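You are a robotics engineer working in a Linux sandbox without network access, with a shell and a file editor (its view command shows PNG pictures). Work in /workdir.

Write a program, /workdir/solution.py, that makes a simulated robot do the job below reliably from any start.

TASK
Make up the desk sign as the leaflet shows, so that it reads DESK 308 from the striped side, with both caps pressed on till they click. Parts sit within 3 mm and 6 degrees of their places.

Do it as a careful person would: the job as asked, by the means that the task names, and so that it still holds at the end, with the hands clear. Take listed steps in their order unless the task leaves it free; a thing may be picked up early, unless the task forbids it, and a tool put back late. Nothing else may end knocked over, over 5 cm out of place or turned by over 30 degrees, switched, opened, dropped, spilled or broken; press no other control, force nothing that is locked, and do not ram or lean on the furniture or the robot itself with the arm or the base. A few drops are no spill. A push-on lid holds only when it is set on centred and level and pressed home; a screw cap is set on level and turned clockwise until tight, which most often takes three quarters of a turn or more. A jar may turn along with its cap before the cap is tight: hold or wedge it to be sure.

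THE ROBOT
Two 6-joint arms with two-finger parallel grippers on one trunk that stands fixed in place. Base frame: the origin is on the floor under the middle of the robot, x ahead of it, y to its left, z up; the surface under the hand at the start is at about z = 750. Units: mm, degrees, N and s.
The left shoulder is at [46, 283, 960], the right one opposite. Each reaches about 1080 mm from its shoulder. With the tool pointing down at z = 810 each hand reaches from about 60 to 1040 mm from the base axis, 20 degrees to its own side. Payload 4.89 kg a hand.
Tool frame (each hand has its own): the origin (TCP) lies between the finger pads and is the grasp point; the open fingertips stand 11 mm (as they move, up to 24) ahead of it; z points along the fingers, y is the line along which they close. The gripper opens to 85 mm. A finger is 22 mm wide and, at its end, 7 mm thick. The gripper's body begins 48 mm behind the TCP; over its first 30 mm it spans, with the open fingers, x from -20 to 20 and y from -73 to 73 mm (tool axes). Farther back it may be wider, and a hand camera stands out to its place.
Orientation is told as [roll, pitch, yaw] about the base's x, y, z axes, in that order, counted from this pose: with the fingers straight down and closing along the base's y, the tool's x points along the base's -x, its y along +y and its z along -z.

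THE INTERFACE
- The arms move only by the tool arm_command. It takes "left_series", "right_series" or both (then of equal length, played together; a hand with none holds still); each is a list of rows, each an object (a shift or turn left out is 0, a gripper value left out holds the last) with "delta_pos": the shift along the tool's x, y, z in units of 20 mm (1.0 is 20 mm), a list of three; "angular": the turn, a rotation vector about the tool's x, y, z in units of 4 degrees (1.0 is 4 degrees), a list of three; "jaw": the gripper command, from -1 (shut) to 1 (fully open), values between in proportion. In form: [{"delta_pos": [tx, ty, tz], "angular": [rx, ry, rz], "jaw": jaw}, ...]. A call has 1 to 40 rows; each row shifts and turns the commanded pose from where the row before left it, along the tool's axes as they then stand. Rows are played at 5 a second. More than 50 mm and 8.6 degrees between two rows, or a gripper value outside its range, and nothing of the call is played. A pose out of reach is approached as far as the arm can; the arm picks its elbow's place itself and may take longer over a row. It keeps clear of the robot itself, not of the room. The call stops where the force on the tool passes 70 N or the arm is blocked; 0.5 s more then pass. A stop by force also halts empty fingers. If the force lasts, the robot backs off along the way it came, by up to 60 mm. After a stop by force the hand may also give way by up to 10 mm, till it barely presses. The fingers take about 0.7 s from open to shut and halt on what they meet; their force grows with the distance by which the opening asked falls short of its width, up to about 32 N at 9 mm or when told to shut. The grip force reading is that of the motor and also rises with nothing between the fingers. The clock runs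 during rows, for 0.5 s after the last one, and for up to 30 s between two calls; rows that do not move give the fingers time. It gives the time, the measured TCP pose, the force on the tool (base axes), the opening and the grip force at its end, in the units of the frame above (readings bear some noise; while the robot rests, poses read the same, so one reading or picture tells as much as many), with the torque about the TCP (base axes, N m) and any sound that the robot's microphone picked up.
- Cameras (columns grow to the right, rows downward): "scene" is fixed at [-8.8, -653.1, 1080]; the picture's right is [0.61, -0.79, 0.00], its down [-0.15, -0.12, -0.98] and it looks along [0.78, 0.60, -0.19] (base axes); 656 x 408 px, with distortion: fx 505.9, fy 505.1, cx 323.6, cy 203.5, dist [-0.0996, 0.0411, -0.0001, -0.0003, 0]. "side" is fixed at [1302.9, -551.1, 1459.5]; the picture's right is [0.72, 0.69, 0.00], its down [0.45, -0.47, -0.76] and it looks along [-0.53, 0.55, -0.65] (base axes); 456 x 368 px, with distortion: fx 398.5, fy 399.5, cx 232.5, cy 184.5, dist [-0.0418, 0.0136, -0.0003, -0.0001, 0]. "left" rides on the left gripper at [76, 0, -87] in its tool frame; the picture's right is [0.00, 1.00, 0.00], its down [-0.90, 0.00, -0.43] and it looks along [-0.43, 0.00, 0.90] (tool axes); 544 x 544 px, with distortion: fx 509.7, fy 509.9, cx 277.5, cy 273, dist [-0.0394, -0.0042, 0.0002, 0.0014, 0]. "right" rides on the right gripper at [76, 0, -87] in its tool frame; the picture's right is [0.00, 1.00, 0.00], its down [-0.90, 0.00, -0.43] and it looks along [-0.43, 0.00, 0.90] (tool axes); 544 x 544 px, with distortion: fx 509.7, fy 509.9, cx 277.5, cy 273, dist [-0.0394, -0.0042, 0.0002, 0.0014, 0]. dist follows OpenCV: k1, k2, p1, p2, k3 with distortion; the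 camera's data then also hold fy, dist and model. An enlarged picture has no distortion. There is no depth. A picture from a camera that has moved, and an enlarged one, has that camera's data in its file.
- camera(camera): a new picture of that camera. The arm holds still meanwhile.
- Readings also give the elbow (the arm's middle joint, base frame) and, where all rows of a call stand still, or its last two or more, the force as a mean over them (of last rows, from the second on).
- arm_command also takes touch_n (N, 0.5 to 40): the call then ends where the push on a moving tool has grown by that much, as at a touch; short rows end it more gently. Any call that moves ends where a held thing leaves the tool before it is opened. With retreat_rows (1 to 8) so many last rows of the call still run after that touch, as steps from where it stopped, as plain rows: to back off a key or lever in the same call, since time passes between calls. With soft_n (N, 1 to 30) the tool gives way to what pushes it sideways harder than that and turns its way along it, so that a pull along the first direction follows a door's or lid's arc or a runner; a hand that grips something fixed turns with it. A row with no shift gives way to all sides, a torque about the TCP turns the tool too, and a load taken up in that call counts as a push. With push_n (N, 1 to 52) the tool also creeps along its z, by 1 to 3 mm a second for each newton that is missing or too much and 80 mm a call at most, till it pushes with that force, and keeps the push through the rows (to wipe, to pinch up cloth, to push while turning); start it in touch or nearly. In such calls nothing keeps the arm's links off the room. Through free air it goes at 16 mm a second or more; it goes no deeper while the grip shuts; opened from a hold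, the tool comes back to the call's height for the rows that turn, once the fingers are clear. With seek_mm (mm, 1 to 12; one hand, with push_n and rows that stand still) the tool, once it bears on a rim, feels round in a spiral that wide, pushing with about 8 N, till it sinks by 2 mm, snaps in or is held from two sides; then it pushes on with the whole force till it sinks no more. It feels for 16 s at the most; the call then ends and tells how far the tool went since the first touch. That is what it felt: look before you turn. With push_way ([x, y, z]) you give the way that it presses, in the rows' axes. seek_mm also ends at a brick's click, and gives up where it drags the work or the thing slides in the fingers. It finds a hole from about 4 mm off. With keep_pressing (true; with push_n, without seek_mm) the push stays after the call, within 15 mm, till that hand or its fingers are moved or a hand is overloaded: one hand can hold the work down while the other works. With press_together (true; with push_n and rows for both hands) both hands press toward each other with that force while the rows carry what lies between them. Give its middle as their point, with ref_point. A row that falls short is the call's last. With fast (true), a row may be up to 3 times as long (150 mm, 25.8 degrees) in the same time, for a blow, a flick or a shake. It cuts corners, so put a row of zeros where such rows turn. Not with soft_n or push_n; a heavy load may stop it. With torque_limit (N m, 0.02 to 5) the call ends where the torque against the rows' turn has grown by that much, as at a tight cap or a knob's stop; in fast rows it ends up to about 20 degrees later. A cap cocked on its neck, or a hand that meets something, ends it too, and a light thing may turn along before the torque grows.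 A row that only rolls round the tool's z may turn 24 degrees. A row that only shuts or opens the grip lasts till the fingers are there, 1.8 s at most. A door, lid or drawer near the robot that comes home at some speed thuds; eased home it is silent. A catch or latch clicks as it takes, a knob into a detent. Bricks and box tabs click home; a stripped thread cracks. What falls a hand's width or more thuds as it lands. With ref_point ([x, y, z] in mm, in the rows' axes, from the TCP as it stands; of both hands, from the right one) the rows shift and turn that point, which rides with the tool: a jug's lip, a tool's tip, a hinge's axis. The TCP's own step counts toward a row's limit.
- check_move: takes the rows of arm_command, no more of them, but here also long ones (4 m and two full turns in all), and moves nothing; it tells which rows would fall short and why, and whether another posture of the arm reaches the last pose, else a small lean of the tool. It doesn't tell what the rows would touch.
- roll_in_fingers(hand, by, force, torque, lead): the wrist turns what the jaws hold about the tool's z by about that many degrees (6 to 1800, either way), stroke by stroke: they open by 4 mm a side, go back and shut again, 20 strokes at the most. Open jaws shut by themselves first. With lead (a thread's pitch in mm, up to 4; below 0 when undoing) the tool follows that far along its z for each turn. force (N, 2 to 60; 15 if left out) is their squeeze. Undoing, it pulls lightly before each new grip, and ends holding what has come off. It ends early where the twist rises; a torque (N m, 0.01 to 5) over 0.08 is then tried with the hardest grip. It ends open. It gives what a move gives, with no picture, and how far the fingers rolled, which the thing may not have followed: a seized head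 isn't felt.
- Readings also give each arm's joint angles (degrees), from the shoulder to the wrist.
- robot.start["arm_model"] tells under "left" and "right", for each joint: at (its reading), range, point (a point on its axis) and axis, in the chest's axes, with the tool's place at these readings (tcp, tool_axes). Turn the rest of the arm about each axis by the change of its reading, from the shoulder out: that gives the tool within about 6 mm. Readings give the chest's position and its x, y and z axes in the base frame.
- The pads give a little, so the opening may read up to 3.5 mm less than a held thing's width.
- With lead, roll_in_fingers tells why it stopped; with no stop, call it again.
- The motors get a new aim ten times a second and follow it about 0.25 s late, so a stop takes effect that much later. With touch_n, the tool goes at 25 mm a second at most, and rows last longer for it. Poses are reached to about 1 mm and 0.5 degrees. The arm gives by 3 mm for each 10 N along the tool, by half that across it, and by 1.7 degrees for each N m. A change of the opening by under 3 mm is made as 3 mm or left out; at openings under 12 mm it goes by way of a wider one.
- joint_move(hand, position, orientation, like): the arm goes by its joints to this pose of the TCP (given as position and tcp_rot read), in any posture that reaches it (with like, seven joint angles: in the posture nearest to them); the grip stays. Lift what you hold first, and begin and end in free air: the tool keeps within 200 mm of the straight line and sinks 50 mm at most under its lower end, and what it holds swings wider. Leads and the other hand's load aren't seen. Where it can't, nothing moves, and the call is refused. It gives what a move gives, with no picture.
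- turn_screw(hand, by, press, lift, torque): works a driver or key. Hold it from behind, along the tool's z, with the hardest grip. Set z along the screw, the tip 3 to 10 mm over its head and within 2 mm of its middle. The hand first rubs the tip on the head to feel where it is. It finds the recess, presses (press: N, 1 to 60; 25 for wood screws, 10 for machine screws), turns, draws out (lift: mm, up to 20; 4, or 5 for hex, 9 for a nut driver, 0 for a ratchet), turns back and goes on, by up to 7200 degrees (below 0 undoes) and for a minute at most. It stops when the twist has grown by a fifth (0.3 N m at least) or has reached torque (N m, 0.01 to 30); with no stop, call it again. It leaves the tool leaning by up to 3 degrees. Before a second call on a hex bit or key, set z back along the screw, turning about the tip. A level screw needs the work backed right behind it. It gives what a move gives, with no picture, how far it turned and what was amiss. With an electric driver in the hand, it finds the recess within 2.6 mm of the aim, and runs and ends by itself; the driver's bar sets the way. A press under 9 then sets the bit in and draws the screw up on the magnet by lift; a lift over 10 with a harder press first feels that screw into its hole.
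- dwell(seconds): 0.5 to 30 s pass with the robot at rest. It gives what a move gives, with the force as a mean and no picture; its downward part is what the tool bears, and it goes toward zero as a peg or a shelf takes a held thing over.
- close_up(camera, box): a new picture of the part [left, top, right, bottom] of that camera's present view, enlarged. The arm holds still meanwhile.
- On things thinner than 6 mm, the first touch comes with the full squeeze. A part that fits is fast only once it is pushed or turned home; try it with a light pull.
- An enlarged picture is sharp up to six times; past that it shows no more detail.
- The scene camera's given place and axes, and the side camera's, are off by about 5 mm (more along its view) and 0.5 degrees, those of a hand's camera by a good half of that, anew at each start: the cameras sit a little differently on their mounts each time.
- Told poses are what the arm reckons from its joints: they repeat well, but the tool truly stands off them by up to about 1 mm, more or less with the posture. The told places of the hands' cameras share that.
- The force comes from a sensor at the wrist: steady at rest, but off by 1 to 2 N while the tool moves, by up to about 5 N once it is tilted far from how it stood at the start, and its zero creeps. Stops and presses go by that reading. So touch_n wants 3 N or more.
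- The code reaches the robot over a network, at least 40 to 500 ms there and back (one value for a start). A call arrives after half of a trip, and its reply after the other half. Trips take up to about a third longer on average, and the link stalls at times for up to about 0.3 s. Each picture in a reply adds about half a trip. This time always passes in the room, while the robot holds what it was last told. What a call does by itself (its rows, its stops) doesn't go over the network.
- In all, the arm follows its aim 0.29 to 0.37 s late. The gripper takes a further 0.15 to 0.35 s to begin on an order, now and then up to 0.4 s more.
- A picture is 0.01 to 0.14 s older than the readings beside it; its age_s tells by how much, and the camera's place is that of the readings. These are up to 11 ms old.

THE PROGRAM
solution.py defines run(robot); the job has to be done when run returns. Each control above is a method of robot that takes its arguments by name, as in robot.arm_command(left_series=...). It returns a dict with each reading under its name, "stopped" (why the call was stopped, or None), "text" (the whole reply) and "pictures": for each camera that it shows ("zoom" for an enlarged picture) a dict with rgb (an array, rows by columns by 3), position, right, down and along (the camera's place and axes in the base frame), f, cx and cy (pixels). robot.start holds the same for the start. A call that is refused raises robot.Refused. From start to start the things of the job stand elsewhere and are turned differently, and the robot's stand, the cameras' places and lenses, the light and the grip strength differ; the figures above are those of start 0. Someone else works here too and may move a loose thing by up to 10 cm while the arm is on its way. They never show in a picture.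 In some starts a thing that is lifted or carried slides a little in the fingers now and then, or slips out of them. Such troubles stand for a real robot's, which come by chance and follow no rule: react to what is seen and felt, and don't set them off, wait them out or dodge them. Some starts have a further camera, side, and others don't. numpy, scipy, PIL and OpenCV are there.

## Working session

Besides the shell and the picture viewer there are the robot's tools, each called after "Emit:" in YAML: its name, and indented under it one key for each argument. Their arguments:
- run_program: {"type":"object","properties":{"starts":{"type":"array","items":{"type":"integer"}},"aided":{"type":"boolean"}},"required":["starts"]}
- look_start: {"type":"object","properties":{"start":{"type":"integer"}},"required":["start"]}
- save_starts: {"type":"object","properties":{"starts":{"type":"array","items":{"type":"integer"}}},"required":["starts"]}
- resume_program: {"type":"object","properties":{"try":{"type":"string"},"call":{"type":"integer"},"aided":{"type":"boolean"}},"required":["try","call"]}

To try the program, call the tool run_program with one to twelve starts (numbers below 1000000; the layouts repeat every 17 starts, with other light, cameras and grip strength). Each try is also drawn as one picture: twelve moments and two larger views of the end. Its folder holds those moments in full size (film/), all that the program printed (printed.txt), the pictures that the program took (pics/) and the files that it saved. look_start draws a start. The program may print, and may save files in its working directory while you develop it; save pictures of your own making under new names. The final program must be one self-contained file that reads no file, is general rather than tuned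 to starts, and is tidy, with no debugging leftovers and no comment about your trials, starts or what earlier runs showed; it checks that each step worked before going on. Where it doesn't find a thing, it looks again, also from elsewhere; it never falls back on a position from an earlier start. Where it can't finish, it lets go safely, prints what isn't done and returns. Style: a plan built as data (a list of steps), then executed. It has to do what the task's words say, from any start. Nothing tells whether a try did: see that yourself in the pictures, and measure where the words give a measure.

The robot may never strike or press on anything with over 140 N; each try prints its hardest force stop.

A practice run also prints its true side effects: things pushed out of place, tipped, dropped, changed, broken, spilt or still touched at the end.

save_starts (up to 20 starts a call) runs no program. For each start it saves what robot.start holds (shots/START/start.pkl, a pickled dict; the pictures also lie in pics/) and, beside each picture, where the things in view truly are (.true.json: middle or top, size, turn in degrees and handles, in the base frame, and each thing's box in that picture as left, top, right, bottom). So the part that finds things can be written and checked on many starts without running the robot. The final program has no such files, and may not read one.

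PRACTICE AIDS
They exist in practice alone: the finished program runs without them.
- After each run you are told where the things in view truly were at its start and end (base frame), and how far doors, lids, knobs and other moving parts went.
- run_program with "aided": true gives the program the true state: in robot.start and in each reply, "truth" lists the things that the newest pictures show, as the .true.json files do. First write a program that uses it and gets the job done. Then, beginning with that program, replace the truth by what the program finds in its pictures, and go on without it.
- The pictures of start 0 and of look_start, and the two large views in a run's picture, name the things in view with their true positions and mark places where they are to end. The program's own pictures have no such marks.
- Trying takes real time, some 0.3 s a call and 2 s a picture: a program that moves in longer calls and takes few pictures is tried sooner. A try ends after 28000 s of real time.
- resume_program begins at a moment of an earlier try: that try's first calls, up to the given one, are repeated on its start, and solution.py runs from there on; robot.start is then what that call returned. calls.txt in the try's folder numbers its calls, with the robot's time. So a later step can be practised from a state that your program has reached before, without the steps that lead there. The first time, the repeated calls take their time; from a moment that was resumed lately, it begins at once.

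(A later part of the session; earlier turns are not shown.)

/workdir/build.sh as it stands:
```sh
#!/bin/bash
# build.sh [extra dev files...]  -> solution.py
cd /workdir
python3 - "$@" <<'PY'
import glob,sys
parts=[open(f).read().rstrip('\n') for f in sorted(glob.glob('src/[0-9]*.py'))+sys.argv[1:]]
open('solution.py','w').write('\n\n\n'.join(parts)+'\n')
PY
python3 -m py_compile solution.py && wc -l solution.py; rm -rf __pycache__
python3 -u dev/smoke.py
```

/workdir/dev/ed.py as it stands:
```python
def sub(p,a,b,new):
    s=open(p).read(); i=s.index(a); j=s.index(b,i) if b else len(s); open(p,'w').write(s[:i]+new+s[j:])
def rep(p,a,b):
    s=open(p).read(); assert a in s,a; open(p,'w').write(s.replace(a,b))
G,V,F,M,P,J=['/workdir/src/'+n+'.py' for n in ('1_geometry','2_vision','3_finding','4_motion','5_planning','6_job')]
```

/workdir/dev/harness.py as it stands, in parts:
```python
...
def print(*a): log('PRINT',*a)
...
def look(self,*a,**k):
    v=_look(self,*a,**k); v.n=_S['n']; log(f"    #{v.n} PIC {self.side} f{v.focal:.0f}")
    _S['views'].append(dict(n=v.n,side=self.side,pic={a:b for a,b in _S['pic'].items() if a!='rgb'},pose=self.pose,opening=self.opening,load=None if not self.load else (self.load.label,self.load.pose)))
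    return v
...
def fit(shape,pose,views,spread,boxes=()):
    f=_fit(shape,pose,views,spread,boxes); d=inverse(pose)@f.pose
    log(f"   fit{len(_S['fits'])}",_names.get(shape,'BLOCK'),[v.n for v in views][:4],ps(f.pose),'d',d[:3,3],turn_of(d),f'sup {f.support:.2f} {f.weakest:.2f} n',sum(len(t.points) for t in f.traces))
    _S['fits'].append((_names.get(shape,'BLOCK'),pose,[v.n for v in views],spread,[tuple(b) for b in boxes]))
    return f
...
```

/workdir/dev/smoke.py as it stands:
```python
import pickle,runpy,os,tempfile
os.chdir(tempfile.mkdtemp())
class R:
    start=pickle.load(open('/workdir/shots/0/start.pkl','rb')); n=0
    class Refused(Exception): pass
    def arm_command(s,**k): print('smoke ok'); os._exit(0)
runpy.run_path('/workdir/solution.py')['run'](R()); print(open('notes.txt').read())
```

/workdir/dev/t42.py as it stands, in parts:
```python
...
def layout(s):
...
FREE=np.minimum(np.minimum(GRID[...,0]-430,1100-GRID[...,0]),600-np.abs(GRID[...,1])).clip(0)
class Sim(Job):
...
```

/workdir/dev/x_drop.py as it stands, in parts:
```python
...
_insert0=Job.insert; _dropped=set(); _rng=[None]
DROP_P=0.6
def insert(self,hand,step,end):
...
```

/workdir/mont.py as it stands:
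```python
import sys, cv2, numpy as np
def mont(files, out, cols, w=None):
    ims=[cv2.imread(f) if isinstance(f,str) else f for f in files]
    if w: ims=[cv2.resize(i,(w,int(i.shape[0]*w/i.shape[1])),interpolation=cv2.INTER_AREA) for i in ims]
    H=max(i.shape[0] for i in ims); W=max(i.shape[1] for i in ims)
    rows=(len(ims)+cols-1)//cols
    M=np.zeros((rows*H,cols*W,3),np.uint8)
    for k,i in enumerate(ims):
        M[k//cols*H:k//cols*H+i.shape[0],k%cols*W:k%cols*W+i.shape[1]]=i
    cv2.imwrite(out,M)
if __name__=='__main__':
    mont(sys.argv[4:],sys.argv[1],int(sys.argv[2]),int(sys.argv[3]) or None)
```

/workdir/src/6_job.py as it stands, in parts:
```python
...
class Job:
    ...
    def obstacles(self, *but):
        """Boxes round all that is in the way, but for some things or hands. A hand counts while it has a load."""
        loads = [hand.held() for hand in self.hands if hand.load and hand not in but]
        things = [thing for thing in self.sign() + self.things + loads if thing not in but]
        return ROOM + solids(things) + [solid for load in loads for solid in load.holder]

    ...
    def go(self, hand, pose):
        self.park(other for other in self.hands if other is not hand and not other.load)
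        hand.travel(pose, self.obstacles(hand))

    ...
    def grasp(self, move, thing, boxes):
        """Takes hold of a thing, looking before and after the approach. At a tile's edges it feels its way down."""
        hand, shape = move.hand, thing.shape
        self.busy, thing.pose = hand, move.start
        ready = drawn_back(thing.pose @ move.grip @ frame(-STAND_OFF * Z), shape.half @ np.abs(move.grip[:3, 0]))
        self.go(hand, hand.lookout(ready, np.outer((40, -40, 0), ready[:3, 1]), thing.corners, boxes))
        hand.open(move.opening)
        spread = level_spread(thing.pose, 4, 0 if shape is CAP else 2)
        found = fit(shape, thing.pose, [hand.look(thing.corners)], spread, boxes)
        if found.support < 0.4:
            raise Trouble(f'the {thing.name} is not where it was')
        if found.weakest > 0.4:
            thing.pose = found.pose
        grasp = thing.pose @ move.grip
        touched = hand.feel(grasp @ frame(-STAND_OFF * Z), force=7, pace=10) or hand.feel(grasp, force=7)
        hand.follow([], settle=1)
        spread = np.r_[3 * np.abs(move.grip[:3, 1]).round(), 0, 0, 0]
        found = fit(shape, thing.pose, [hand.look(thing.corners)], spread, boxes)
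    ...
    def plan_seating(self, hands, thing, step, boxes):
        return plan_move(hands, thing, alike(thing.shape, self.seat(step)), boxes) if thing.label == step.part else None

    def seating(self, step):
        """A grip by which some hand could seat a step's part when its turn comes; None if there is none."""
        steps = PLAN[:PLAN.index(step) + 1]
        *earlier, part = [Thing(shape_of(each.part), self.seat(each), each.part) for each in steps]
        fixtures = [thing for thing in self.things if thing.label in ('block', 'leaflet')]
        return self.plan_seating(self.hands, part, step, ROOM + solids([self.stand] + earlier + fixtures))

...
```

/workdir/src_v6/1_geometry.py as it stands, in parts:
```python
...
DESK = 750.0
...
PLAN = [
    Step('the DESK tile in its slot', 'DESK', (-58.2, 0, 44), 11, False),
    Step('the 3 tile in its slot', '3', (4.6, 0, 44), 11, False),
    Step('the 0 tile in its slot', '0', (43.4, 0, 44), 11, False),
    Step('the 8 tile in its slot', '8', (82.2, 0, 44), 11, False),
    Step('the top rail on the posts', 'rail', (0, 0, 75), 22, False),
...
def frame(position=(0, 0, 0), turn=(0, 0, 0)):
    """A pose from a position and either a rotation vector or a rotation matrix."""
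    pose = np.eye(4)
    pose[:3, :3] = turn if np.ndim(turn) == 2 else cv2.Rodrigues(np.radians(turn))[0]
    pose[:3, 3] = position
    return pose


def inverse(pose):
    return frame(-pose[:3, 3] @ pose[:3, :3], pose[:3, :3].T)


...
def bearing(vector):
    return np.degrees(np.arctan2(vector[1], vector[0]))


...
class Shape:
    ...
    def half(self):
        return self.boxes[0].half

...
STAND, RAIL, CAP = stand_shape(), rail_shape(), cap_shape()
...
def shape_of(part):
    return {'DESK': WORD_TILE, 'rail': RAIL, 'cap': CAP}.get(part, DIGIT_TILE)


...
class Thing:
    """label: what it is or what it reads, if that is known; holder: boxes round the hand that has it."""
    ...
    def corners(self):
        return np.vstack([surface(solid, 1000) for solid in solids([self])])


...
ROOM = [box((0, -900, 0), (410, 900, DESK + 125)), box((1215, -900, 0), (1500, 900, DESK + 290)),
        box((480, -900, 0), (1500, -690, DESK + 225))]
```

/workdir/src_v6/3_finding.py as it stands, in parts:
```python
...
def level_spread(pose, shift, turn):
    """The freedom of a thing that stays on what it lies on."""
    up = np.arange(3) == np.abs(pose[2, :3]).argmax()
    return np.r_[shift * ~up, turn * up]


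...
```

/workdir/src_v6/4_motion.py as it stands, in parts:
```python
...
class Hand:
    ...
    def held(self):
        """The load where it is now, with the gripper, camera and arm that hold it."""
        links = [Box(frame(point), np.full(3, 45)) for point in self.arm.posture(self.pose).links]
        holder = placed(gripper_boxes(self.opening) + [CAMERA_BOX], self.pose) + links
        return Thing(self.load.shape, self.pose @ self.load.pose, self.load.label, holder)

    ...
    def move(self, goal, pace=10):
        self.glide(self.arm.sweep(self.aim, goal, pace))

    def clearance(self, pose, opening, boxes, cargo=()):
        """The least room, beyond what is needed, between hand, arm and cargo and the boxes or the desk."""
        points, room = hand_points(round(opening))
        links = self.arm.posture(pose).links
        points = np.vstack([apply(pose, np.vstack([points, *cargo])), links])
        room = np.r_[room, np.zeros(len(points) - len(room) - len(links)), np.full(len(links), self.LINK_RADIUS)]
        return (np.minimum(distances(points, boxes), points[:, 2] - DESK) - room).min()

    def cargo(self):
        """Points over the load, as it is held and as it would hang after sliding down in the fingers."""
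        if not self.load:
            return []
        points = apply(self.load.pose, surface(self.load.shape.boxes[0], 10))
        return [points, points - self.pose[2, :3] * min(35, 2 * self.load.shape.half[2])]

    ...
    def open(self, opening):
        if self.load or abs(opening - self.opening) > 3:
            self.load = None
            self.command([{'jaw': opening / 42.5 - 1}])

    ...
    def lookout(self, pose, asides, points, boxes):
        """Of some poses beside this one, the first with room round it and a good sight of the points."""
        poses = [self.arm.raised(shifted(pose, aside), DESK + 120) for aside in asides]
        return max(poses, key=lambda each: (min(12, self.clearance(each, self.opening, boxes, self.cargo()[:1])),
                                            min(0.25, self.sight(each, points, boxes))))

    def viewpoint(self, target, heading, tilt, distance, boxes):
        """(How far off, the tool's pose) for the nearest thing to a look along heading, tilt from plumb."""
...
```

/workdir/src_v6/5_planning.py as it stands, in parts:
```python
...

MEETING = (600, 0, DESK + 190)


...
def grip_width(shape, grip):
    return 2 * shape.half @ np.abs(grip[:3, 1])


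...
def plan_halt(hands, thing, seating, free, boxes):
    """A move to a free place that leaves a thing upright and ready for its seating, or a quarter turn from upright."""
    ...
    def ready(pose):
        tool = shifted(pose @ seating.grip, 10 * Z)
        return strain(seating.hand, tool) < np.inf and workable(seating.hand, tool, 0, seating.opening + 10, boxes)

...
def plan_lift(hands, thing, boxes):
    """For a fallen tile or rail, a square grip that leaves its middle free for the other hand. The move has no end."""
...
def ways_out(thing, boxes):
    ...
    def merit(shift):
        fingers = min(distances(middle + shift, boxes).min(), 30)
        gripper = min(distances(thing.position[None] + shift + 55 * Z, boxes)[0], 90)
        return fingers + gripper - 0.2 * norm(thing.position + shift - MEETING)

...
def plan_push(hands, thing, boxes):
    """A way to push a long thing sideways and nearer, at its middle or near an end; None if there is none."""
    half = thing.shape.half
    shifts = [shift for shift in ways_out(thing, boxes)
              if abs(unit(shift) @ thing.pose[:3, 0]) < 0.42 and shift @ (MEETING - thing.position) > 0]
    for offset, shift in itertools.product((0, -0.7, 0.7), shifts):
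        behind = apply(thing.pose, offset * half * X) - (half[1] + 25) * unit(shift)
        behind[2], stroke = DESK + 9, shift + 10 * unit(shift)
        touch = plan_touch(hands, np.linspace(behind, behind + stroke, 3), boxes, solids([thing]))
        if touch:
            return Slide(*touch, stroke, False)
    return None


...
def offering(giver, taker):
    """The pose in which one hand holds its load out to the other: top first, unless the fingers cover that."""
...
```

```bash
cd /workdir && cat src/3_finding.py
```

```text
# ---------------------------------------------------------------------------------------------------
# Finding the things
# ---------------------------------------------------------------------------------------------------

# The tiles' print, 2 mm to a character; its middle lies 4 mm above the tile's.
PRINT = """
    ...#####...  ...#####...  ...#####...  .#########.  ...#####...  ............................
    ..#######..  ..#######..  .########..  .#########.  ..#######..  ............................
    .#########.  .#########.  .#########.  .#########.  .#########.  ............................
    .###...###.  .###...###.  .###...###.  .###.......  .###...###.  ............................
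    .......###.  ####...####  .###...###.  .###.......  .###.......  .#####...####..####..##..##.
    ......###..  ###.....###  .####.####.  .########..  .###.###...  .######..##...##.###.##.##..
    ....####...  ###.....###  ..#######..  .#########.  .#########.  .#...##..#....###....##.##..
    ....#####..  ###.....###  .#########.  .####..###.  .#########.  .#....#..####..####..####...
    ......####.  ###.....###  .###...###.  .......####  .###...###.  .#...##..##......###.####...
    .......###.  ####...####  .###...###.  .......####  .###...###.  .##..##..#....##..##.##.##..
    .###...###.  .###...###.  .###...###.  .###...###.  .###...###.  .#####...####..####..##..##.
    .#########.  .#########.  .#########.  .#########.  .#########.  .###.....####...##....#...#.
    ..#######..  ..#######..  .########..  ..#######..  ..#######..  ............................
    ...#####...  ...#####...  ...#####...  ...#####...  ...#####...  ............................
"""
GLYPHS = {label: np.float32([[mark == '#' for mark in row] for row in rows]) for label, rows in
          zip(('3', '0', '8', '5', '6', 'DESK'), zip(*(row.split() for row in PRINT.strip().splitlines())))}


def raised_print(views):
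    """Points above the desk at which print is matched between two views."""
    sift = cv2.SIFT_create(contrastThreshold=0.02)
    features = [(view, *sift.detectAndCompute(np.uint8(view.rgb.mean(axis=2)), view.clear)) for view in views]
    points = []
    for (a, keys_a, marks_a), (b, keys_b, marks_b) in itertools.combinations(features, 2):
        if min(len(keys_a), len(keys_b)) < 2 or norm(a.eye - b.eye) < 150:
            continue
        for match, second in cv2.BFMatcher().knnMatch(marks_a, marks_b, k=2):
            if match.distance < 0.75 * second.distance:
                rays = np.c_[a.ray(keys_a[match.queryIdx].pt), -b.ray(keys_b[match.trainIdx].pt)]
                ranges = np.linalg.lstsq(rays, b.eye - a.eye, rcond=None)[0]
                point = a.eye + ranges[0] * rays[:, 0]
                if norm(rays @ ranges + a.eye - b.eye) < 10 and 150 < ranges[0] < 1100 and 20 < point[2] - DESK < 280:
                    points.append(point)
    return np.array(points)


def densest(values, width):
    """For each value, whether it is among the most that lie within that width of one another."""
    ordered = np.sort(values)
    first = ordered[(np.searchsorted(ordered, ordered + width) - np.arange(len(values))).argmax()]
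    return (values >= first) & (values < first + width)


def find_leaflet(points):
    """The leaflet as a leaning slab through points of its print; a list of one or none."""
    if len(points) < 100:
        return []
    faces = []
    for heading in range(0, 360, 2):
        axes = (frame(turn=heading * Z) @ frame(turn=-25 * X))[:3, :3]
        face = points[densest(points @ axes[:, 0], 390)] @ axes
        faces.append((face[densest(face[:, 1], 12)], axes))
    face, axes = max(faces, key=lambda each: len(each[0]))
    depth, (left, right) = face[:, 1].mean(), np.percentile(face[:, 0], (1, 99))
    middle = axes @ ((left + right) / 2, depth, (DESK + 133 - depth * axes[2, 1]) / axes[2, 2])
    half = np.clip(420 - (right - left) / 2, 215, 270)
    return [Thing(Shape([box((-half, -6, -150), (half, 150, 152))]), frame(middle, axes), 'leaflet')]


def edge_chart(views, height):
    """For eight directions, how well the views agree on an edge over each cell of the desk, at a height."""
    total, count = np.zeros((8, *GRID.shape[:2]), np.float32), 0.5
    for view in views:
        valid = cv2.erode(np.floor(view.chart(view.clear, height)), np.ones((5, 5)))
        shade = cv2.GaussianBlur(np.log(view.chart(view.rgb.mean(axis=2), height) + 20), (0, 0), 0.6)
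        size, angle = cv2.cartToPolar(*np.gradient(shade))
        size = valid * size ** 2 / (size ** 2 + 0.04 ** 2)
        for index, layer in enumerate(total):
            agreement = np.maximum(-np.cos(2 * angle - np.float32(index * np.pi / 4)), 0)
            layer += cv2.dilate(size * agreement ** 2, None)
        count = count + valid
    return np.uint16(100 * total / count)


def likely_poses(shape, views, boxes, lift=0.0):
    """Poses at which the level edges of a shape match the views, best first, none of them within a box."""
    rows = shape.edges[(np.abs(shape.edges[:, 5]) < 0.1) & (shape.edges[:, 2] > 1)]
    rows = rows[::max(1, len(rows) // 100)]
    heights = np.rint(rows[:, 2] + lift)
    rim = int(norm(rows[:, :2]).max() / CELL) + 2
    charts = {height: np.pad(edge_chart(views, height), ((0, 0), (rim, rim), (rim, rim))) for height in set(heights)}
    size = GRID.shape[:2]
    best, headings = np.zeros(size, np.uint16), np.zeros(size)
    for heading in np.arange(0, 360 if shape is STAND else 180, 2.0):
        pose = frame(turn=heading * Z)
        cells = np.rint(apply(pose, rows[:, :3])[:, :2] / CELL).astype(int) + rim
        directions = np.rint(bearing(apply(pose, rows[:, 3:6]).T) / 22.5).astype(int) % 8
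        score = np.zeros(size, np.uint16)
        for height, direction, (row, column) in zip(heights, directions, cells):
            score += charts[height][direction, row:row + size[0], column:column + size[1]]
        headings[score > best] = heading
        best = np.maximum(best, score)
    peaks = np.argwhere((best == ndimage.maximum_filter(best, 15)) & (best > 0.5 * best.max()))
    peaks = [tuple(peak) for peak in peaks[distances(GRID[tuple(peaks.T)] + (lift + 3) * Z, boxes) > 0]]
    return [frame(GRID[peak] + lift * Z, headings[peak] * Z) for peak in sorted(peaks, key=best.item)[:-6:-1]]


def level_spread(pose, shift, turn):
    """The freedom of a thing that stays on what it lies on."""
    up = np.arange(3) == np.abs(pose[2, :3]).argmax()
    return np.r_[shift * ~up, turn * up]


def darkness(points, views, masks, boxes):
    """For each point, the share of the views of it whose masks mark it dark, and the number of those views."""
    seen = np.array([view.sees(points, boxes) for view in views])
    dark = np.array([view.value(mask, points) for view, mask in zip(views, masks)])
    return (dark * seen).sum(axis=0) / np.maximum(seen.sum(axis=0), 1), seen.sum(axis=0)


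def is_wood(thing, views):
    points = surface(solids([thing])[0], 8)
    colours = np.vstack([view.value(view.rgb, points[view.sees(points)]) / np.percentile(view.rgb, 70, axis=(0, 1))
                         for view in views])
    return np.mean(colours[:, 0] > 1.35 * colours[:, 2]) > 0.35


def find_blocks(views, known):
    """The slotted blocks, and the tiles that stand in them."""
    boxes, things = solids(known), []
    fits = [(shape, fit(shape, pose, views, (4, 4, 0, 0, 0, 2), boxes)) for shape in BLOCK_SLOTS
            for pose in likely_poses(shape, views, boxes) if is_wood(Thing(shape, pose), views)]
    for shape, found in sorted(fits, key=lambda each: -quality(each[1])):
        block = Thing(shape, found.pose, 'block')
        if any(thing.shape is shape or norm(thing.position - block.position) < 45 for thing in things):
            continue
        things.append(block)
        for x, tile_shape in BLOCK_SLOTS[shape]:
            tile = Thing(tile_shape, block.pose @ frame((x, 0, 34)))
            face = surface(Box(tile.pose @ frame(10 * Z), tile_shape.half - (3, 2.5, 13)), 5)
            if darkness(face, views, [view.dark for view in views], boxes)[0].mean() > 0.5:
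                read_tile(tile, views, boxes)
                things.append(tile)
    return things


def find_rail(views, known):
    """The rail, upright or on its side, on the desk or lying across something; a list of one or none."""
    boxes, fits = solids(known), []
    for lift, rise, tilt in ((7.5, 0.5, 0), (19, 10, 9), (36, 12, 18), (76, 10, 9), (91, 8, 6)):
        for pose, roll in itertools.product(likely_poses(RAIL, views, ROOM + boxes, lift), (0, 90)):
            spread = (12, rise, 15, 0, 5, tilt) if roll else (12, 15, rise, 0, tilt, 5)
            found = fit(RAIL, pose @ frame(turn=roll * X), views, spread, boxes)
            outside = (distances(apply(found.pose, np.outer(np.linspace(-115, 115, 24), X)), boxes) > 0.5).all()
            if outside and found.support > 0.4 and found.weakest > 0.3:
                fits.append(found)
        if any(each.weakest > 0.52 for each in fits):
            break
    return [Thing(RAIL, each.pose, 'rail') for each in sorted(fits, key=lambda each: each.weakest)[-1:]]


def find_spots(views, masks, known, alike_boxes, agreement):
    """What the masks mark besides the known things that look alike: upright caps as such, all else as spots."""
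    boxes = solids(known)
    strange = [cv2.morphologyEx(mask * view.beside(alike_boxes, 2), cv2.MORPH_OPEN, np.ones((4, 4)))
               for view, mask in zip(views, masks)]
    heights = np.arange(4, 100, 5)
    solid = np.zeros((len(heights), *GRID.shape[:2]), bool)
    for layer, height in zip(solid, heights):
        patches = ndimage.label(sum(view.chart(mask, height) for view, mask in zip(views, strange)) > 1.4)[0]
        chosen = (np.bincount(patches.ravel()) < 6000)[patches]
        share, count = darkness(GRID[chosen] + height * Z, views, masks, boxes)
        layer[chosen] = (share > agreement) & (count >= 2) & (distances(GRID[chosen] + height * Z, boxes) > 2)
    groups = ndimage.label(ndimage.binary_dilation(solid, np.ones((1, 3, 3))), np.ones((3, 3, 3)))[0][solid]
    levels, rows, columns = np.nonzero(solid)
    cells, things = GRID[rows, columns] + np.outer(heights[levels], Z), []
    for points in sorted((cells[groups == index] for index in set(groups)), key=len, reverse=True):
        low, high, middle = points.min(axis=0) - 3, points.max(axis=0) + 3, points.mean(axis=0)
        borne = np.minimum(distances(points, boxes), points[:, 2] - DESK).min() < 8
        if len(points) < 50 or not borne or (high - low).max() > 140:
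            continue
        foot = points[points[:, 2] < low[2] + 9].mean(axis=0)
        cap = fit(CAP, frame(np.r_[foot[:2], DESK + CAP.half[2]]), views, (4, 4, 0, 0, 0, 0), boxes)
        if cap.weakest > 0.5 and (high - low).max() < 45 and not near(boxes, cap.pose[:3, 3], 4):
            things.append(Thing(CAP, cap.pose, 'cap'))
        else:
            things.append(Thing(Shape([box(low - middle, high - middle)]), frame(middle), 'spot'))
    return things


def find_strays(views, stand, known):
    """Caps and fallen tiles: first what is navy, then what is very dark, then what is fairly dark."""
    things = []
    for masks, stand_boxes, agreement in (([view.navy for view in views], [STRIPE], 0.7),
                                          ([view.darker(0.47) for view in views], [], 0.78),
                                          ([view.darker(0.62) for view in views], STAND.boxes, 0.65)):
        dark_parts = solids(each for each in known + things if each.shape.edges is None)
        things += find_spots(views, masks, known + things, placed(stand_boxes, stand.pose) + dark_parts, agreement)
    return things


def read_tile(tile, views, boxes):
    """Reads a tile's print and turns its axes to match; the label is left empty if no print is seen."""
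    readings = [(0.5, '', tile.pose)]
    for view, turn, (label, glyph) in itertools.product(views, (0 * X, 180 * X, 180 * Y, 180 * Z), GLYPHS.items()):
        pose = tile.pose @ frame(turn=turn)
        facing = -pose[:3, 1] @ unit(view.eye - tile.position)
        if shape_of(label) is not tile.shape or facing < 0.3:
            continue
        model = cv2.GaussianBlur(np.pad(np.kron(glyph, np.ones((2, 2), np.float32)), 2), (0, 0), 0.9)
        down, across = np.indices(np.add(model.shape, 6))
        points = apply(pose, np.stack([across - across.mean(), 0 * down - 2.5, 4 + down.mean() - down], axis=-1))
        if view.sees(points[::4, ::4].reshape(-1, 3), boxes).mean() > 0.85:
            face = view.sample(view.project(points))[..., 1]
            readings.append((cv2.matchTemplate(face, model, cv2.TM_CCOEFF_NORMED).max(), label, pose))
    _, tile.label, tile.pose = max(readings, key=lambda reading: reading[0])


def read_cap(cap, views, boxes):
    """Turns a cap's axes over if the black of its hole shows at the top, or fails to show at the bottom."""
    ends = [(view, end) for view in views for end in (-1, 1) if view.sees(cap.position[None], boxes)[0]]
    if ends:
        view, end = max(ends, key=lambda each: each[1] * cap.pose[:3, 2] @ unit(each[0].eye - cap.position))
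        face = np.vstack([ring(7 * end * Z, radius, 8 * radius) for radius in range(1, 6)])
        black, grey = np.percentile(view.value(view.shades[1], apply(cap.pose, face)), (10, 65))
        if (black < 0.38 * grey) == (end > 0):
            cap.pose = fit(CAP, cap.pose @ frame(-Z, 180 * X), views, (1, 1, 2, 2, 2, 0), boxes).pose


def read_rail(rail, views, boxes):
    """Turns a rail's axes over if the dark line of its groove shows at the top, or fails to show at the bottom."""
    along, across = np.meshgrid(np.arange(-90, 91, 4.0), np.arange(-6, 6.1, 0.5))
    upright = 0
    for view, end in itertools.product(views, (-1, 1)):
        points = apply(rail.pose, np.stack([along, across, 0 * along + 7 * end], axis=-1))
        seen = view.sees(points[12], boxes)
        if seen.sum() > 10 and end * rail.pose[:3, 2] @ unit(view.eye - rail.position) > 0.3:
            profile = np.median(view.value(view.shades[1], points[:, seen]), axis=1)
            middle = np.abs(across[:, 0]) < 3.8
            upright += end * (profile[middle].min() / np.median(profile[~middle]) - 0.78)
    if upright < 0:
        rail.pose = rail.pose @ frame(turn=180 * X)


def may_be_tile(shape, pose, views, boxes):
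    """Whether a tile at this pose would be mostly outside the boxes, where the views show some navy."""
    faces = surface(Box(pose, 0.85 * shape.half), 6)
    share, count = darkness(faces, views, [view.navy for view in views], boxes)
    return share @ count > 0.17 * count.sum() and np.mean(distances(faces, boxes) == 0) < 0.33


def tile_poses(middle, views, boxes):
    """A few (shape, pose) near a point at which a tile's outline follows the edges in all views."""
    cells = middle + 3 * (np.indices((61, 61, 61)).reshape(3, -1).T - 30)
    seen = [view.sees(cells, boxes) for view in views]
    dark, count = darkness(cells, views, [view.darker(0.72) for view in views], boxes)
    unlikely = np.where(count > 0, 1 - dark, 0.5) + (cells[:, 2] < DESK - 2) + (distances(cells, boxes) == 0)
    shares = np.linspace(0.1, 0.9, 4)[:, None, None, None]

    def cell(points):
        return np.clip(np.rint((points - middle) / 3).astype(int) + 30, 0, 60) @ (61 * 61, 61, 1)

    def misfit(shape, turns, places, reach):
        corners = (shape.half * [(1, 0, 1), (1, 0, -1), (-1, 0, -1), (-1, 0, 1)]) @ turns.transpose(0, 2, 1)
        cost = unlikely[cell(places[:, None] + 0.8 * shares * corners)].mean(axis=(0, 2)) / 2
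        corners = corners + places[:, None]
        rim = cell(corners + shares * (np.roll(corners, 1, axis=1) - corners))
        for view, visible in zip(views, seen):
            pixels = view.project(corners)
            sides = np.roll(pixels, 1, axis=1) - pixels
            out = unit(sides)[..., ::-1] * (1, -1)
            out *= np.sign((out * (pixels - pixels.mean(axis=1, keepdims=True))).sum(axis=2, keepdims=True))
            behind = view.project(corners + 2.3 * turns[:, None, :, 1])
            thick = np.abs((out * (behind - pixels)).sum(axis=2, keepdims=True))
            spots = np.clip(pixels + thick * out + shares * sides + 0.5, 0, len(view.rgb) - 1).astype(int)
            way = np.rint(np.arctan2(out[..., 1], out[..., 0]) * 8 / np.pi).astype(int) % 16
            off = np.minimum(view.rims[way, spots[..., 1], spots[..., 0]] / (reach * view.scale(middle)), 1)
            cost += np.where(visible[rim], off, 0.65).mean(axis=(0, 2)) / len(views)
        return cost

    random, found = np.random.default_rng(0), []
    for shape in TILES:
        turns = Rotation.random(60000, random).as_matrix()
        places = random.normal(middle - 8 * Z, (11, 11, 17), (len(turns), 3))
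        batches = zip(np.split(turns, 10), np.split(places, 10))
        kept = np.concatenate([misfit(shape, *batch, 14) for batch in batches]).argsort()[:500]
        for reach in np.geomspace(14, 2, 16):
            size = (24 * len(kept), 3)
            jitter = Rotation.from_rotvec(random.normal(0, reach / 90, size)).as_matrix()
            turns = jitter @ turns[kept].repeat(24, axis=0)
            places = random.normal(places[kept].repeat(24, axis=0), reach / 5)
            costs = misfit(shape, turns, places, reach).reshape(-1, 24)
            winners = 24 * np.arange(len(costs)) + costs.argmin(axis=1)
            kept = winners[costs.min(axis=1).argsort()[:int(0.8 * len(costs))]]
        found += [(shape, frame(places[index], turns[index])) for index in kept[:2]]
    return [each for each in found if may_be_tile(*each, views, boxes)]


def cap_poses(middle, boxes):
    """(shape, pose) for the ways in which a cap can rest at a place, on the desk or on what is below it."""
    column = np.linspace(middle, np.r_[middle[:2], DESK], 100)
    place = np.r_[middle[:2], column[distances(column, boxes) == 0, 2].max(initial=DESK) + CAP.half[2]]
    headings = {0: [0], 30: range(0, 360, 45), 60: range(0, 360, 24), 90: range(0, 180, 20)}
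    return [(CAP, frame(place, heading * Z) @ frame(turn=tilt * Y)) for tilt in headings for heading in headings[tilt]]


def rested(shape, pose):
    """The pose made exactly level where it nearly is, and then set on the desk or a block's slot if it is near."""
    if shape is CAP and abs(pose[2, 2]) < 0.98:
        pose = pose @ frame(turn=bearing(pose[2, :3]) * Z)
    axis = np.abs(pose[2, :3]).argmax()
    lean = np.degrees(np.cross(pose[:3, axis] * np.sign(pose[2, axis]), Z))
    if norm(lean) > {CAP: 12, RAIL: 1.5}.get(shape, 4):
        return pose
    pose = turned(pose, lean, pose[:3, 3])
    gap = pose[2, 3] - shape.half[axis] - DESK
    drop = min(gap, gap - 6, key=abs)
    return shifted(pose, -drop * Z) if abs(drop) < 2.5 else pose


def identify(thing, views, boxes):
    """Settles what a thing is and how it lies, from close views of it; tells whether that worked."""
    boxes = near(boxes, thing.position, 160)
    spreads = {RAIL: (6, 6, 6, 2, 2, 2), CAP: (3, 3, 3, 8, 8, 0), **dict.fromkeys(TILES, (3, 3, 2, 3, 3, 3))}

    def guesses():
        if thing.shape in spreads:
            rolls = (0, 90) if thing.shape is RAIL else (0,)
            yield [(thing.shape, thing.pose @ frame(turn=roll * X)) for roll in rolls]
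        if thing.shape is not RAIL:
            yield cap_poses(thing.position, boxes) + tile_poses(thing.position, views, boxes)

    for group in guesses():
        fits = [(shape, fit(shape, pose, views, spreads[shape], boxes)) for shape, pose in group]
        fits = [(shape, each) for shape, each in fits if each.support > (0.7 if shape is CAP else 0.5)
                and each.weakest > 0.35 and each.samples > 22 * len(views)]
        if fits:
            shape, best = max(fits, key=lambda each: (each[1].support - 0.45) * each[1].samples + 40 * each[1].weakest)
            thing.shape, thing.pose, thing.label = shape, best.pose, {RAIL: 'rail', CAP: 'cap'}.get(shape, '')
            {RAIL: read_rail, CAP: read_cap}.get(shape, read_tile)(thing, views, boxes)
            thing.pose = rested(shape, thing.pose)
            return True
    return False


def free_radius(views):
    """For each cell, how far round it the views show nothing but bare desk."""
    bright = sum(view.chart(view.clear - view.dark, 0) for view in views)
    seen = sum(view.chart(view.clear, 0) for view in views)
    return CELL * ndimage.distance_transform_edt(np.pad(bright > 0.7 * seen + 0.1, 1))[1:-1, 1:-1]
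```

```bash
cd /workdir/dev && cat > t52.py <<'E'
from t42 import *
import lib
from collections import Counter
from multiprocessing import Pool
def one(a):
    mx,s=a
    lib.MEETING=(mx,0,DESK+190)
    c=Counter(); rng=np.random.default_rng(s)
    for k in (0,1,3,4):
        step=PLAN[k]
        for gi in (0,1):
            j=Sim(r); th=layout(s); j.free=FREE
            j.stand=[t for t in th if t.label=='stand'][0]; j.things=[t for t in th if t is not j.stand and t.label not in [p.part for p in PLAN[:k+1]]]
            j.seated=PLAN[:k]
            giver,taker=j.hands[gi],j.hands[1-gi]; sh=shape_of(step.part)
            roll=rng.choice([90,-90]) if sh is not RAIL else rng.choice([90,-90,180])
            t=Thing(sh,frame((560,0,DESK+(sh.half[1] if roll!=180 else sh.half[2])),rng.uniform(0,360)*Z)@frame(turn=roll*X),step.part)
            m=plan_lift([giver],t,ROOM)
            if not m: c['nolift']+=1; continue
            giver.load=Thing(sh,inverse(m.grip),step.part); giver.opening=grip_width(sh,m.grip)
            giver.pose=giver.aim=offering(giver,taker)
            c['room<10']+=giver.clearance(giver.pose,giver.opening,j.obstacles(giver),giver.cargo())<10
            thing,facing=giver.held(),bearing(giver.arm.base-taker.arm.base)
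            sights=[(facing+turn,tilt,190+thing.shape.half[0]) for turn,tilt in ((-45,65),(0,78),(45,65))]
            offs=[taker.viewpoint(thing.corners.mean(axis=0),*x,j.obstacles(taker))[0] for x in sights]
            c['noview']+=sum(o==np.inf for o in offs); c['off']+=int(sum(min(o,100) for o in offs))
            boxes=j.obstacles(giver)
            mv=j.plan_seating([taker],thing,step,boxes)
            if mv: c['seat']+=1
            elif plan_halt([taker],thing,j.seating(step),j.free,boxes): c['halt']+=1
            else: c['FAIL']+=1
    return c
with Pool(2) as P:
    for mx in (600,690,730):
        print(mx,dict(sum(P.map(one,[(mx,s) for s in range(17)]),Counter())),flush=True)
E
time python t52.py
```

```text
600 {'seat': 109, 'halt': 27}
690 {'off': 228, 'seat': 109, 'halt': 27}
730 {'off': 933, 'seat': 108, 'halt': 28}
real	0m55.050s
user	1m37.309s
sys	0m2.716s
```

```bash
cd /workdir/dev && cat > e60.py <<'E'
from ed import *
rep(P,"""MEETING = (600, 0, DESK + 190)
""","""# Where the hands meet, well away from the desk's edges, and the point toward which far things are fetched.
MEETING = (710, 0, DESK + 190)
NEARBY = (600, 0, DESK + 190)
""")
rep(P,"thing.position + shift - MEETING","thing.position + shift - NEARBY")
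rep(P,"shift @ (MEETING - thing.position)","shift @ (NEARBY - thing.position)")
rep(J,"""        self.go(hand, hand.lookout(ready, np.outer((40, -40, 0), ready[:3, 1]), thing.corners, boxes))
        hand.open(move.opening)
        spread = level_spread(thing.pose, 4, 0 if shape is CAP else 2)
        found = fit(shape, thing.pose, [hand.look(thing.corners)], spread, boxes)
""","""        asides = np.outer((-40, 40, 0), ready[:3, 1]) * (-1) ** self.surveys
        self.go(hand, hand.lookout(ready, asides, thing.corners, boxes))
        hand.open(move.opening)
        view, spread = hand.look(thing.corners), level_spread(thing.pose, 4, 0 if shape is CAP else 2)
        found = max((fit(shape, thing.pose, [view], share * spread, boxes) for share in (0.25, 1)), key=quality)
""")
E
python e60.py; cd ..; sed -e 's/DROP_P=0.6/DROP_P=0.7/' dev/x_drop.py > dev/x_drop2.py; ./build.sh dev/x_drop2.py dev/harness.py
```

```text
2042 solution.py
smoke ok
```

Emit:
run_program:
  starts: [136,138,139,140,141,142]
  aided: true

```text
start 136: the program ran to its end; ended at 1990 s after 986 calls; force stops 0; side effects: none; picture: runs/038_start136/film.png
truly, at the start (base frame, mm): sign stand middle [661.0, 10.0, 795.0], turned -131.0 degrees; word tile middle [944.0, -288.0, 784.0], turned -101.0 degrees; number three tile middle [929.0, -361.0, 784.0], turned -101.0 degrees; number zero tile middle [834.0, 150.0, 784.0], turned -106.0 degrees; number eight tile middle [865.0, 256.0, 784.0], turned -106.0 degrees; top rail middle [705.0, -308.0, 757.0], turned 66.0 degrees; post cap middle [847.0, 0.0, 758.0], turned -76.0 degrees; post cap middle [820.0, -116.0, 758.0], turned -11.0 degrees; number five tile middle [850.0, 203.0, 784.0], turned -106.0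 degrees; slotted block middle [850.0, 203.0, 759.0], turned -106.0 degrees; number six tile middle [959.0, -214.0, 784.0], turned -101.0 degrees; slotted block middle [944.0, -288.0, 759.0], turned -101.0 degrees
truly, at the end (base frame, mm): sign stand middle [661.0, 10.0, 795.0], turned -131.0 degrees; word tile middle [699.0, 55.0, 794.0], turned -131.0 degrees; number three tile middle [658.0, 7.0, 794.0], turned -131.0 degrees; number zero tile middle [632.0, -23.0, 794.0], turned -131.0 degrees; number eight tile middle [607.0, -52.0, 794.0], turned -131.0 degrees; top rail middle [661.0, 11.0, 825.0], turned 49.0 degrees; post cap middle [732.0, 94.0, 840.0], turned -57.0 degrees; post cap middle [802.0, -35.0, 758.0], turned -59.0 degrees

start 138: the program ran to its end; ended at 7914 s after 3153 calls; force stops 0; side effects: none; picture: runs/038_start138/film.png
truly, at the start (base frame, mm): sign stand middle [780.0, -68.0, 795.0], turned 46.0 degrees; word tile middle [910.0, -317.0, 784.0], turned -75.0 degrees; number three tile middle [929.0, -389.0, 784.0], turned -75.0 degrees; number zero tile middle [820.0, 181.0, 784.0], turned -105.0 degrees; number eight tile middle [849.0, 287.0, 784.0], turned -105.0 degrees; top rail middle [944.0, -42.0, 757.0], turned -92.0 degrees; post cap middle [783.0, -315.0, 758.0], turned 81.0 degrees; post cap middle [1097.0, -205.0, 758.0], turned -174.0 degrees; number five tile middle [835.0, 234.0, 784.0], turned -105.0 degrees; slotted block middle [835.0, 234.0, 759.0], turned -105.0 degrees
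truly, at the end (base frame, mm): sign stand middle [780.0, -68.0, 795.0], turned 46.0 degrees; word tile middle [997.0, -224.0, 752.0], turned -75.0 degrees; number three tile middle [783.0, -65.0, 794.0], turned 46.0 degrees; number zero tile middle [810.0, -37.0, 794.0], turned 46.0 degrees; number eight tile middle [838.0, -9.0, 794.0], turned 46.0 degrees; top rail middle [780.0, -68.0, 825.0], turned 46.0 degrees; post cap middle [704.0, -147.0, 840.0], turned 102.0 degrees; post cap middle [1109.0, -270.0, 758.0], turned -62.0 degrees

start 139: the program ran to its end; ended at 2141 s after 965 calls; force stops 0; side effects: none; picture: runs/038_start139/film.png
truly, at the start (base frame, mm): sign stand middle [844.0, -119.0, 795.0], turned -71.0 degrees; word tile middle [709.0, -394.0, 784.0], turned -92.0 degrees; number three tile middle [706.0, -468.0, 784.0], turned -92.0 degrees; number zero tile middle [830.0, 152.0, 784.0], turned -58.0 degrees; number eight tile middle [771.0, 245.0, 784.0], turned -58.0 degrees; top rail middle [646.0, -25.0, 757.0], turned -122.0 degrees; post cap middle [887.0, -282.0, 758.0], turned -146.0 degrees; post cap middle [547.0, -195.0, 758.0], turned -132.0 degrees; number six tile middle [712.0, -319.0, 784.0], turned -92.0 degrees; slotted block middle [709.0, -394.0, 759.0], turned -92.0 degrees; number five tile middle [800.0, 199.0, 784.0], turned -58.0 degrees; slotted block middle [800.0, 199.0, 759.0], turned -58.0 degrees
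truly, at the end (base frame, mm): sign stand middle [844.0, -119.0, 795.0], turned -71.0 degrees; word tile middle [826.0, -64.0, 794.0], turned -71.0 degrees; number three tile middle [845.0, -123.0, 794.0], turned -72.0 degrees; number zero tile middle [858.0, -159.0, 794.0], turned -71.0 degrees; number eight tile middle [870.0, -197.0, 794.0], turned -72.0 degrees; top rail middle [844.0, -119.0, 825.0], turned 108.0 degrees; post cap middle [879.0, -223.0, 840.0], turned -86.0 degrees; post cap middle [809.0, -14.0, 840.0], turned -81.0 degrees

start 140: the program ran to its end; ended at 2683 s after 1289 calls; force stops 0; side effects: none; picture: runs/038_start140/film.png
truly, at the start (base frame, mm): sign stand middle [891.0, 24.0, 795.0], turned 110.0 degrees; word tile middle [932.0, -282.0, 784.0], turned -107.0 degrees; number three tile middle [910.0, -353.0, 784.0], turned -107.0 degrees; number zero tile middle [893.0, 223.0, 784.0], turned -77.0 degrees; number eight tile middle [869.0, 330.0, 784.0], turned -77.0 degrees; top rail middle [688.0, 16.0, 757.0], turned -111.0 degrees; post cap middle [800.0, -341.0, 758.0], turned -28.0 degrees; post cap middle [728.0, -132.0, 758.0], turned 118.0 degrees; number six tile middle [954.0, -210.0, 784.0], turned -107.0 degrees; slotted block middle [932.0, -282.0, 759.0], turned -107.0 degrees
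truly, at the end (base frame, mm): sign stand middle [858.0, 83.0, 795.0], turned 111.0 degrees; word tile middle [879.0, 28.0, 794.0], turned 111.0 degrees; number three tile middle [857.0, 87.0, 794.0], turned 111.0 degrees; number zero tile middle [843.0, 123.0, 794.0], turned 111.0 degrees; number eight tile middle [829.0, 159.0, 794.0], turned 111.0 degrees; top rail middle [858.0, 83.0, 825.0], turned 111.0 degrees; post cap middle [819.0, 186.0, 840.0], turned -133.0 degrees; post cap middle [897.0, -20.0, 840.0], turned 138.0 degrees

start 141: the program ran to its end; ended at 1692 s after 816 calls; force stops 0; side effects: none; picture: runs/038_start141/film.png
truly, at the start (base frame, mm): sign stand middle [846.0, 34.0, 795.0], turned -1.0 degrees; word tile middle [854.0, -263.0, 784.0], turned -74.0 degrees; number three tile middle [875.0, -335.0, 784.0], turned -74.0 degrees; number zero tile middle [708.0, 206.0, 784.0], turned -122.0 degrees; number eight tile middle [766.0, 300.0, 784.0], turned -122.0 degrees; top rail middle [769.0, -57.0, 757.0], turned 2.0 degrees; post cap middle [942.0, -179.0, 758.0], turned 71.0 degrees; post cap middle [776.0, -295.0, 758.0], turned 74.0 degrees; number five tile middle [737.0, 253.0, 784.0], turned -122.0 degrees; slotted block middle [737.0, 253.0, 759.0], turned -122.0 degrees; slotted block middle [854.0, -263.0, 759.0], turned -74.0 degrees; number six tile middle [833.0, -191.0, 784.0], turned -74.0 degrees
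truly, at the end (base frame, mm): sign stand middle [786.0, 94.0, 795.0], turned -1.0 degrees; word tile middle [728.0, 95.0, 794.0], turned -1.0 degrees; number three tile middle [791.0, 94.0, 794.0], turned -1.0 degrees; number zero tile middle [829.0, 93.0, 794.0], turned -1.0 degrees; number eight tile middle [868.0, 92.0, 794.0], turned -1.0 degrees; top rail middle [786.0, 93.0, 825.0], turned -1.0 degrees; post cap middle [676.0, 96.0, 840.0], turned 154.0 degrees; post cap middle [896.0, 92.0, 840.0], turned -2.0 degrees

start 142: the program ran to its end; ended at 6211 s after 2544 calls; force stops 0; side effects: none; picture: runs/038_start142/film.png
truly, at the start (base frame, mm): sign stand middle [651.0, 32.0, 795.0], turned 120.0 degrees; word tile middle [806.0, -273.0, 784.0], turned -75.0 degrees; number three tile middle [825.0, -346.0, 784.0], turned -75.0 degrees; number zero tile middle [880.0, 147.0, 784.0], turned -103.0 degrees; number eight tile middle [904.0, 254.0, 784.0], turned -103.0 degrees; top rail middle [810.0, 301.0, 757.0], turned -96.0 degrees; post cap middle [687.0, -337.0, 758.0], turned 82.0 degrees; post cap middle [662.0, -170.0, 758.0], turned -131.0 degrees; number five tile middle [892.0, 200.0, 784.0], turned -103.0 degrees; slotted block middle [892.0, 200.0, 759.0], turned -103.0 degrees; number six tile middle [787.0, -200.0, 784.0], turned -75.0 degrees; slotted block middle [806.0, -273.0, 759.0], turned -75.0 degrees
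truly, at the end (base frame, mm): sign stand middle [651.0, 32.0, 795.0], turned 120.0 degrees; word tile middle [680.0, -18.0, 794.0], turned 120.0 degrees; number three tile middle [648.0, 36.0, 794.0], turned 120.0 degrees; number zero tile middle [850.0, -2.0, 768.0], turned -60.0 degrees; number eight tile middle [610.0, 103.0, 794.0], turned 120.0 degrees; top rail middle [651.0, 32.0, 825.0], turned 120.0 degrees; post cap middle [705.0, -63.0, 840.0], turned 110.0 degrees; post cap middle [705.0, -62.0, 856.0], turned -64.0 degrees
```

```bash
cd /workdir; for s in 136 138 139 140 141 142; do echo "== $s"; cat runs/038_start$s/notes.txt | sed -e 's/TROUBLE in //; s/ the / /g' | grep -v "heard thud" | cut -c1-160 | tr '\n' '|'; echo; done
```

```text
== 136
150s DROP DESK [ 854. -163.  896.]|150s insert dropped for test|345s hand_over|381s STEP DESK ok|417s DROP 3 [ 926. -367.  883.]|417s insert dropped for test|578s set_down|619s set_down|695s STEP 3 ok|724s DROP 0 [837. 152. 840.]|724s insert dropped for test|872s set_down|933s hand_over|972s STEP 0 ok|1008s DROP 8 [866. 259. 888.]|1008s insert dropped for test|1182s set_down|1254s hand_over|1296s STEP 8 ok|1326s DROP rail [ 702. -304.  818.]|1326s insert dropped for test|1467s STEP rail ok|1536s STEP cap ok|1573s DROP cap [592. -76. 881.]|1573s insert dropped for test|1694s set_down|1731s set_down|1767s set_down|1803s set_down|1840s set_down|1876s set_down|1912s set_down|1948s set_down|1985s set_down|1985s STEP cap FAILED|END 1989.9s undone 1|
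== 138
156s DROP DESK [ 912. -317.  843.]|156s insert dropped for test|307s drag|461s drag|606s drag|758s drag|912s drag|1054s drag|1210s drag|1351s drag|1498s drag|1498s STEP DESK FAILED|1626s lower 3 tile slipped out of fingers|1845s set_down|1907s STEP 3 ok|1941s DROP 0 [826. 178. 874.]|1941s insert dropped for test|2156s show tile slipped out of fingers|2409s hand_over|2442s STEP 0 ok|2482s DROP 8 [867. 277. 866.]|2482s insert dropped for test|2744s set_down|2828s hand_over|2870s STEP 8 ok|2902s DROP rail [ 817. -109.  883.]|2902s insert dropped for test|3034s drag|3150s drag|3305s hand_over|3324s set_down|3390s hand_over|3513s hand_over|3529s set_down|3601s hand_over|3632s STEP rail ok|3664s DROP cap [ 781. -312.  881.]|3664s insert dropped for test|3821s STEP cap ok|3900s DROP cap [1089. -197.  870.]|3900s insert dropped for test|4393s advance cap was not found|4887s advance cap was not found|5306s advance cap was not found|5750s advance cap was not found|6114s advance cap was not found|6520s advance cap was not found|7007s advance cap was not found|7434s advance cap was not found|7901s advance cap was not found|7901s STEP cap FAILED|END 7913.7s undone 2|
== 139
152s DROP DESK [ 695. -377.  834.]|152s insert dropped for test|308s hand_over|345s STEP DESK ok|418s STEP 3 ok|464s set_down|505s DROP 0 [ 800. -105.  895.]|505s insert dropped for test|671s show tile slipped out of fingers|896s hand_over|927s STEP 0 ok|971s DROP 8 [ 815. -207.  911.]|971s insert dropped for test|1144s set_down tile slipped out of fingers|1330s hand_over|1367s STEP 8 ok|1434s STEP rail ok|1478s DROP cap [ 838. -114.  881.]|1478s insert dropped for test|1574s insert cap slipped out of fingers|1693s set_down|1774s STEP cap ok|1861s DROP cap [ 846. -113.  921.]|1861s insert dropped for test|2136s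 STEP cap ok|END 2140.6s undone 0|
== 140
62s survey stand was not seen clearly|230s set_down|265s insert DESK tile slipped out of fingers|408s pick DESK tile slipped out of fingers|586s hand_over|601s set_down|671s STEP DESK ok|714s set_down|755s DROP 3 [ 609. -202.  878.]|755s insert dropped for test|927s hand_over|936s insert 3 tile slipped out of fingers|1095s set_down|1139s show 3 tile slipped out of fingers|1342s hand_over|1358s set_down|1420s STEP 3 ok|1452s insert 0 tile slipped out of fingers|1630s set_down|1700s hand_over|1742s STEP 0 ok|1774s DROP 8 [864. 330. 874.]|1774s insert dropped for test|1947s hand_over|1962s set_down|2031s STEP 8 ok|2067s DROP rail [695.  12. 858.]|2067s insert dropped for test|2176s show rail slipped out of fingers|2326s hand_over|2360s STEP rail ok|2430s STEP cap ok|2468s DROP cap [797. 236. 883.]|2468s insert dropped for test|2587s set_down|2679s STEP cap ok|END 2683.3s undone 0|
== 141
90s survey stand was not seen clearly|239s STEP DESK ok|273s DROP 3 [ 873. -332.  855.]|273s insert dropped for test|465s hand_over|504s STEP 3 ok|561s STEP 0 ok|595s DROP 8 [763. 298. 868.]|595s insert dropped for test|772s STEP 8 ok|818s DROP rail [766. -50. 832.]|818s insert dropped for test|955s hand_over|1075s hand_over|1093s set_down|1164s hand_over|1200s STEP rail ok|1238s DROP cap [ 940. -187.  848.]|1238s insert dropped for test|1418s STEP cap ok|1452s DROP cap [ 781. -296.  853.]|1452s insert dropped for test|1608s set_down|1687s STEP cap ok|END 1692.4s undone 0|
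== 142
151s DROP DESK [ 747. -155.  897.]|151s insert dropped for test|360s hand_over|424s STEP DESK ok|456s DROP 3 [ 834. -341.  836.]|456s insert dropped for test|610s set_down|691s STEP 3 ok|726s DROP 0 [628.  75. 896.]|726s insert dropped for test|899s set_down|938s set_down|979s set_down|1017s set_down|1054s set_down|1093s set_down|1133s set_down|1172s set_down|1211s set_down|1211s STEP 0 FAILED|1246s DROP 8 [901. 257. 866.]|1246s insert dropped for test|1413s hand_over|1447s STEP 8 ok|1481s insert rail slipped out of fingers|1608s STEP rail ok|1649s DROP cap [ 682. -124.  881.]|1649s insert dropped for test|1745s grasp cap did not come between fingers|1885s drag|2107s STEP cap ok|2204s drag|2425s drag|2564s DROP cap [699. -75. 883.]|2564s insert dropped for test|3061s advance cap was not found|3601s advance cap was not found|4164s advance cap was not found|4742s advance cap was not found|5246s advance cap was not found|5702s advance cap was not found|6200s advance cap was not found|6200s STEP cap FAILED|END 6211.2s undone 2|
```

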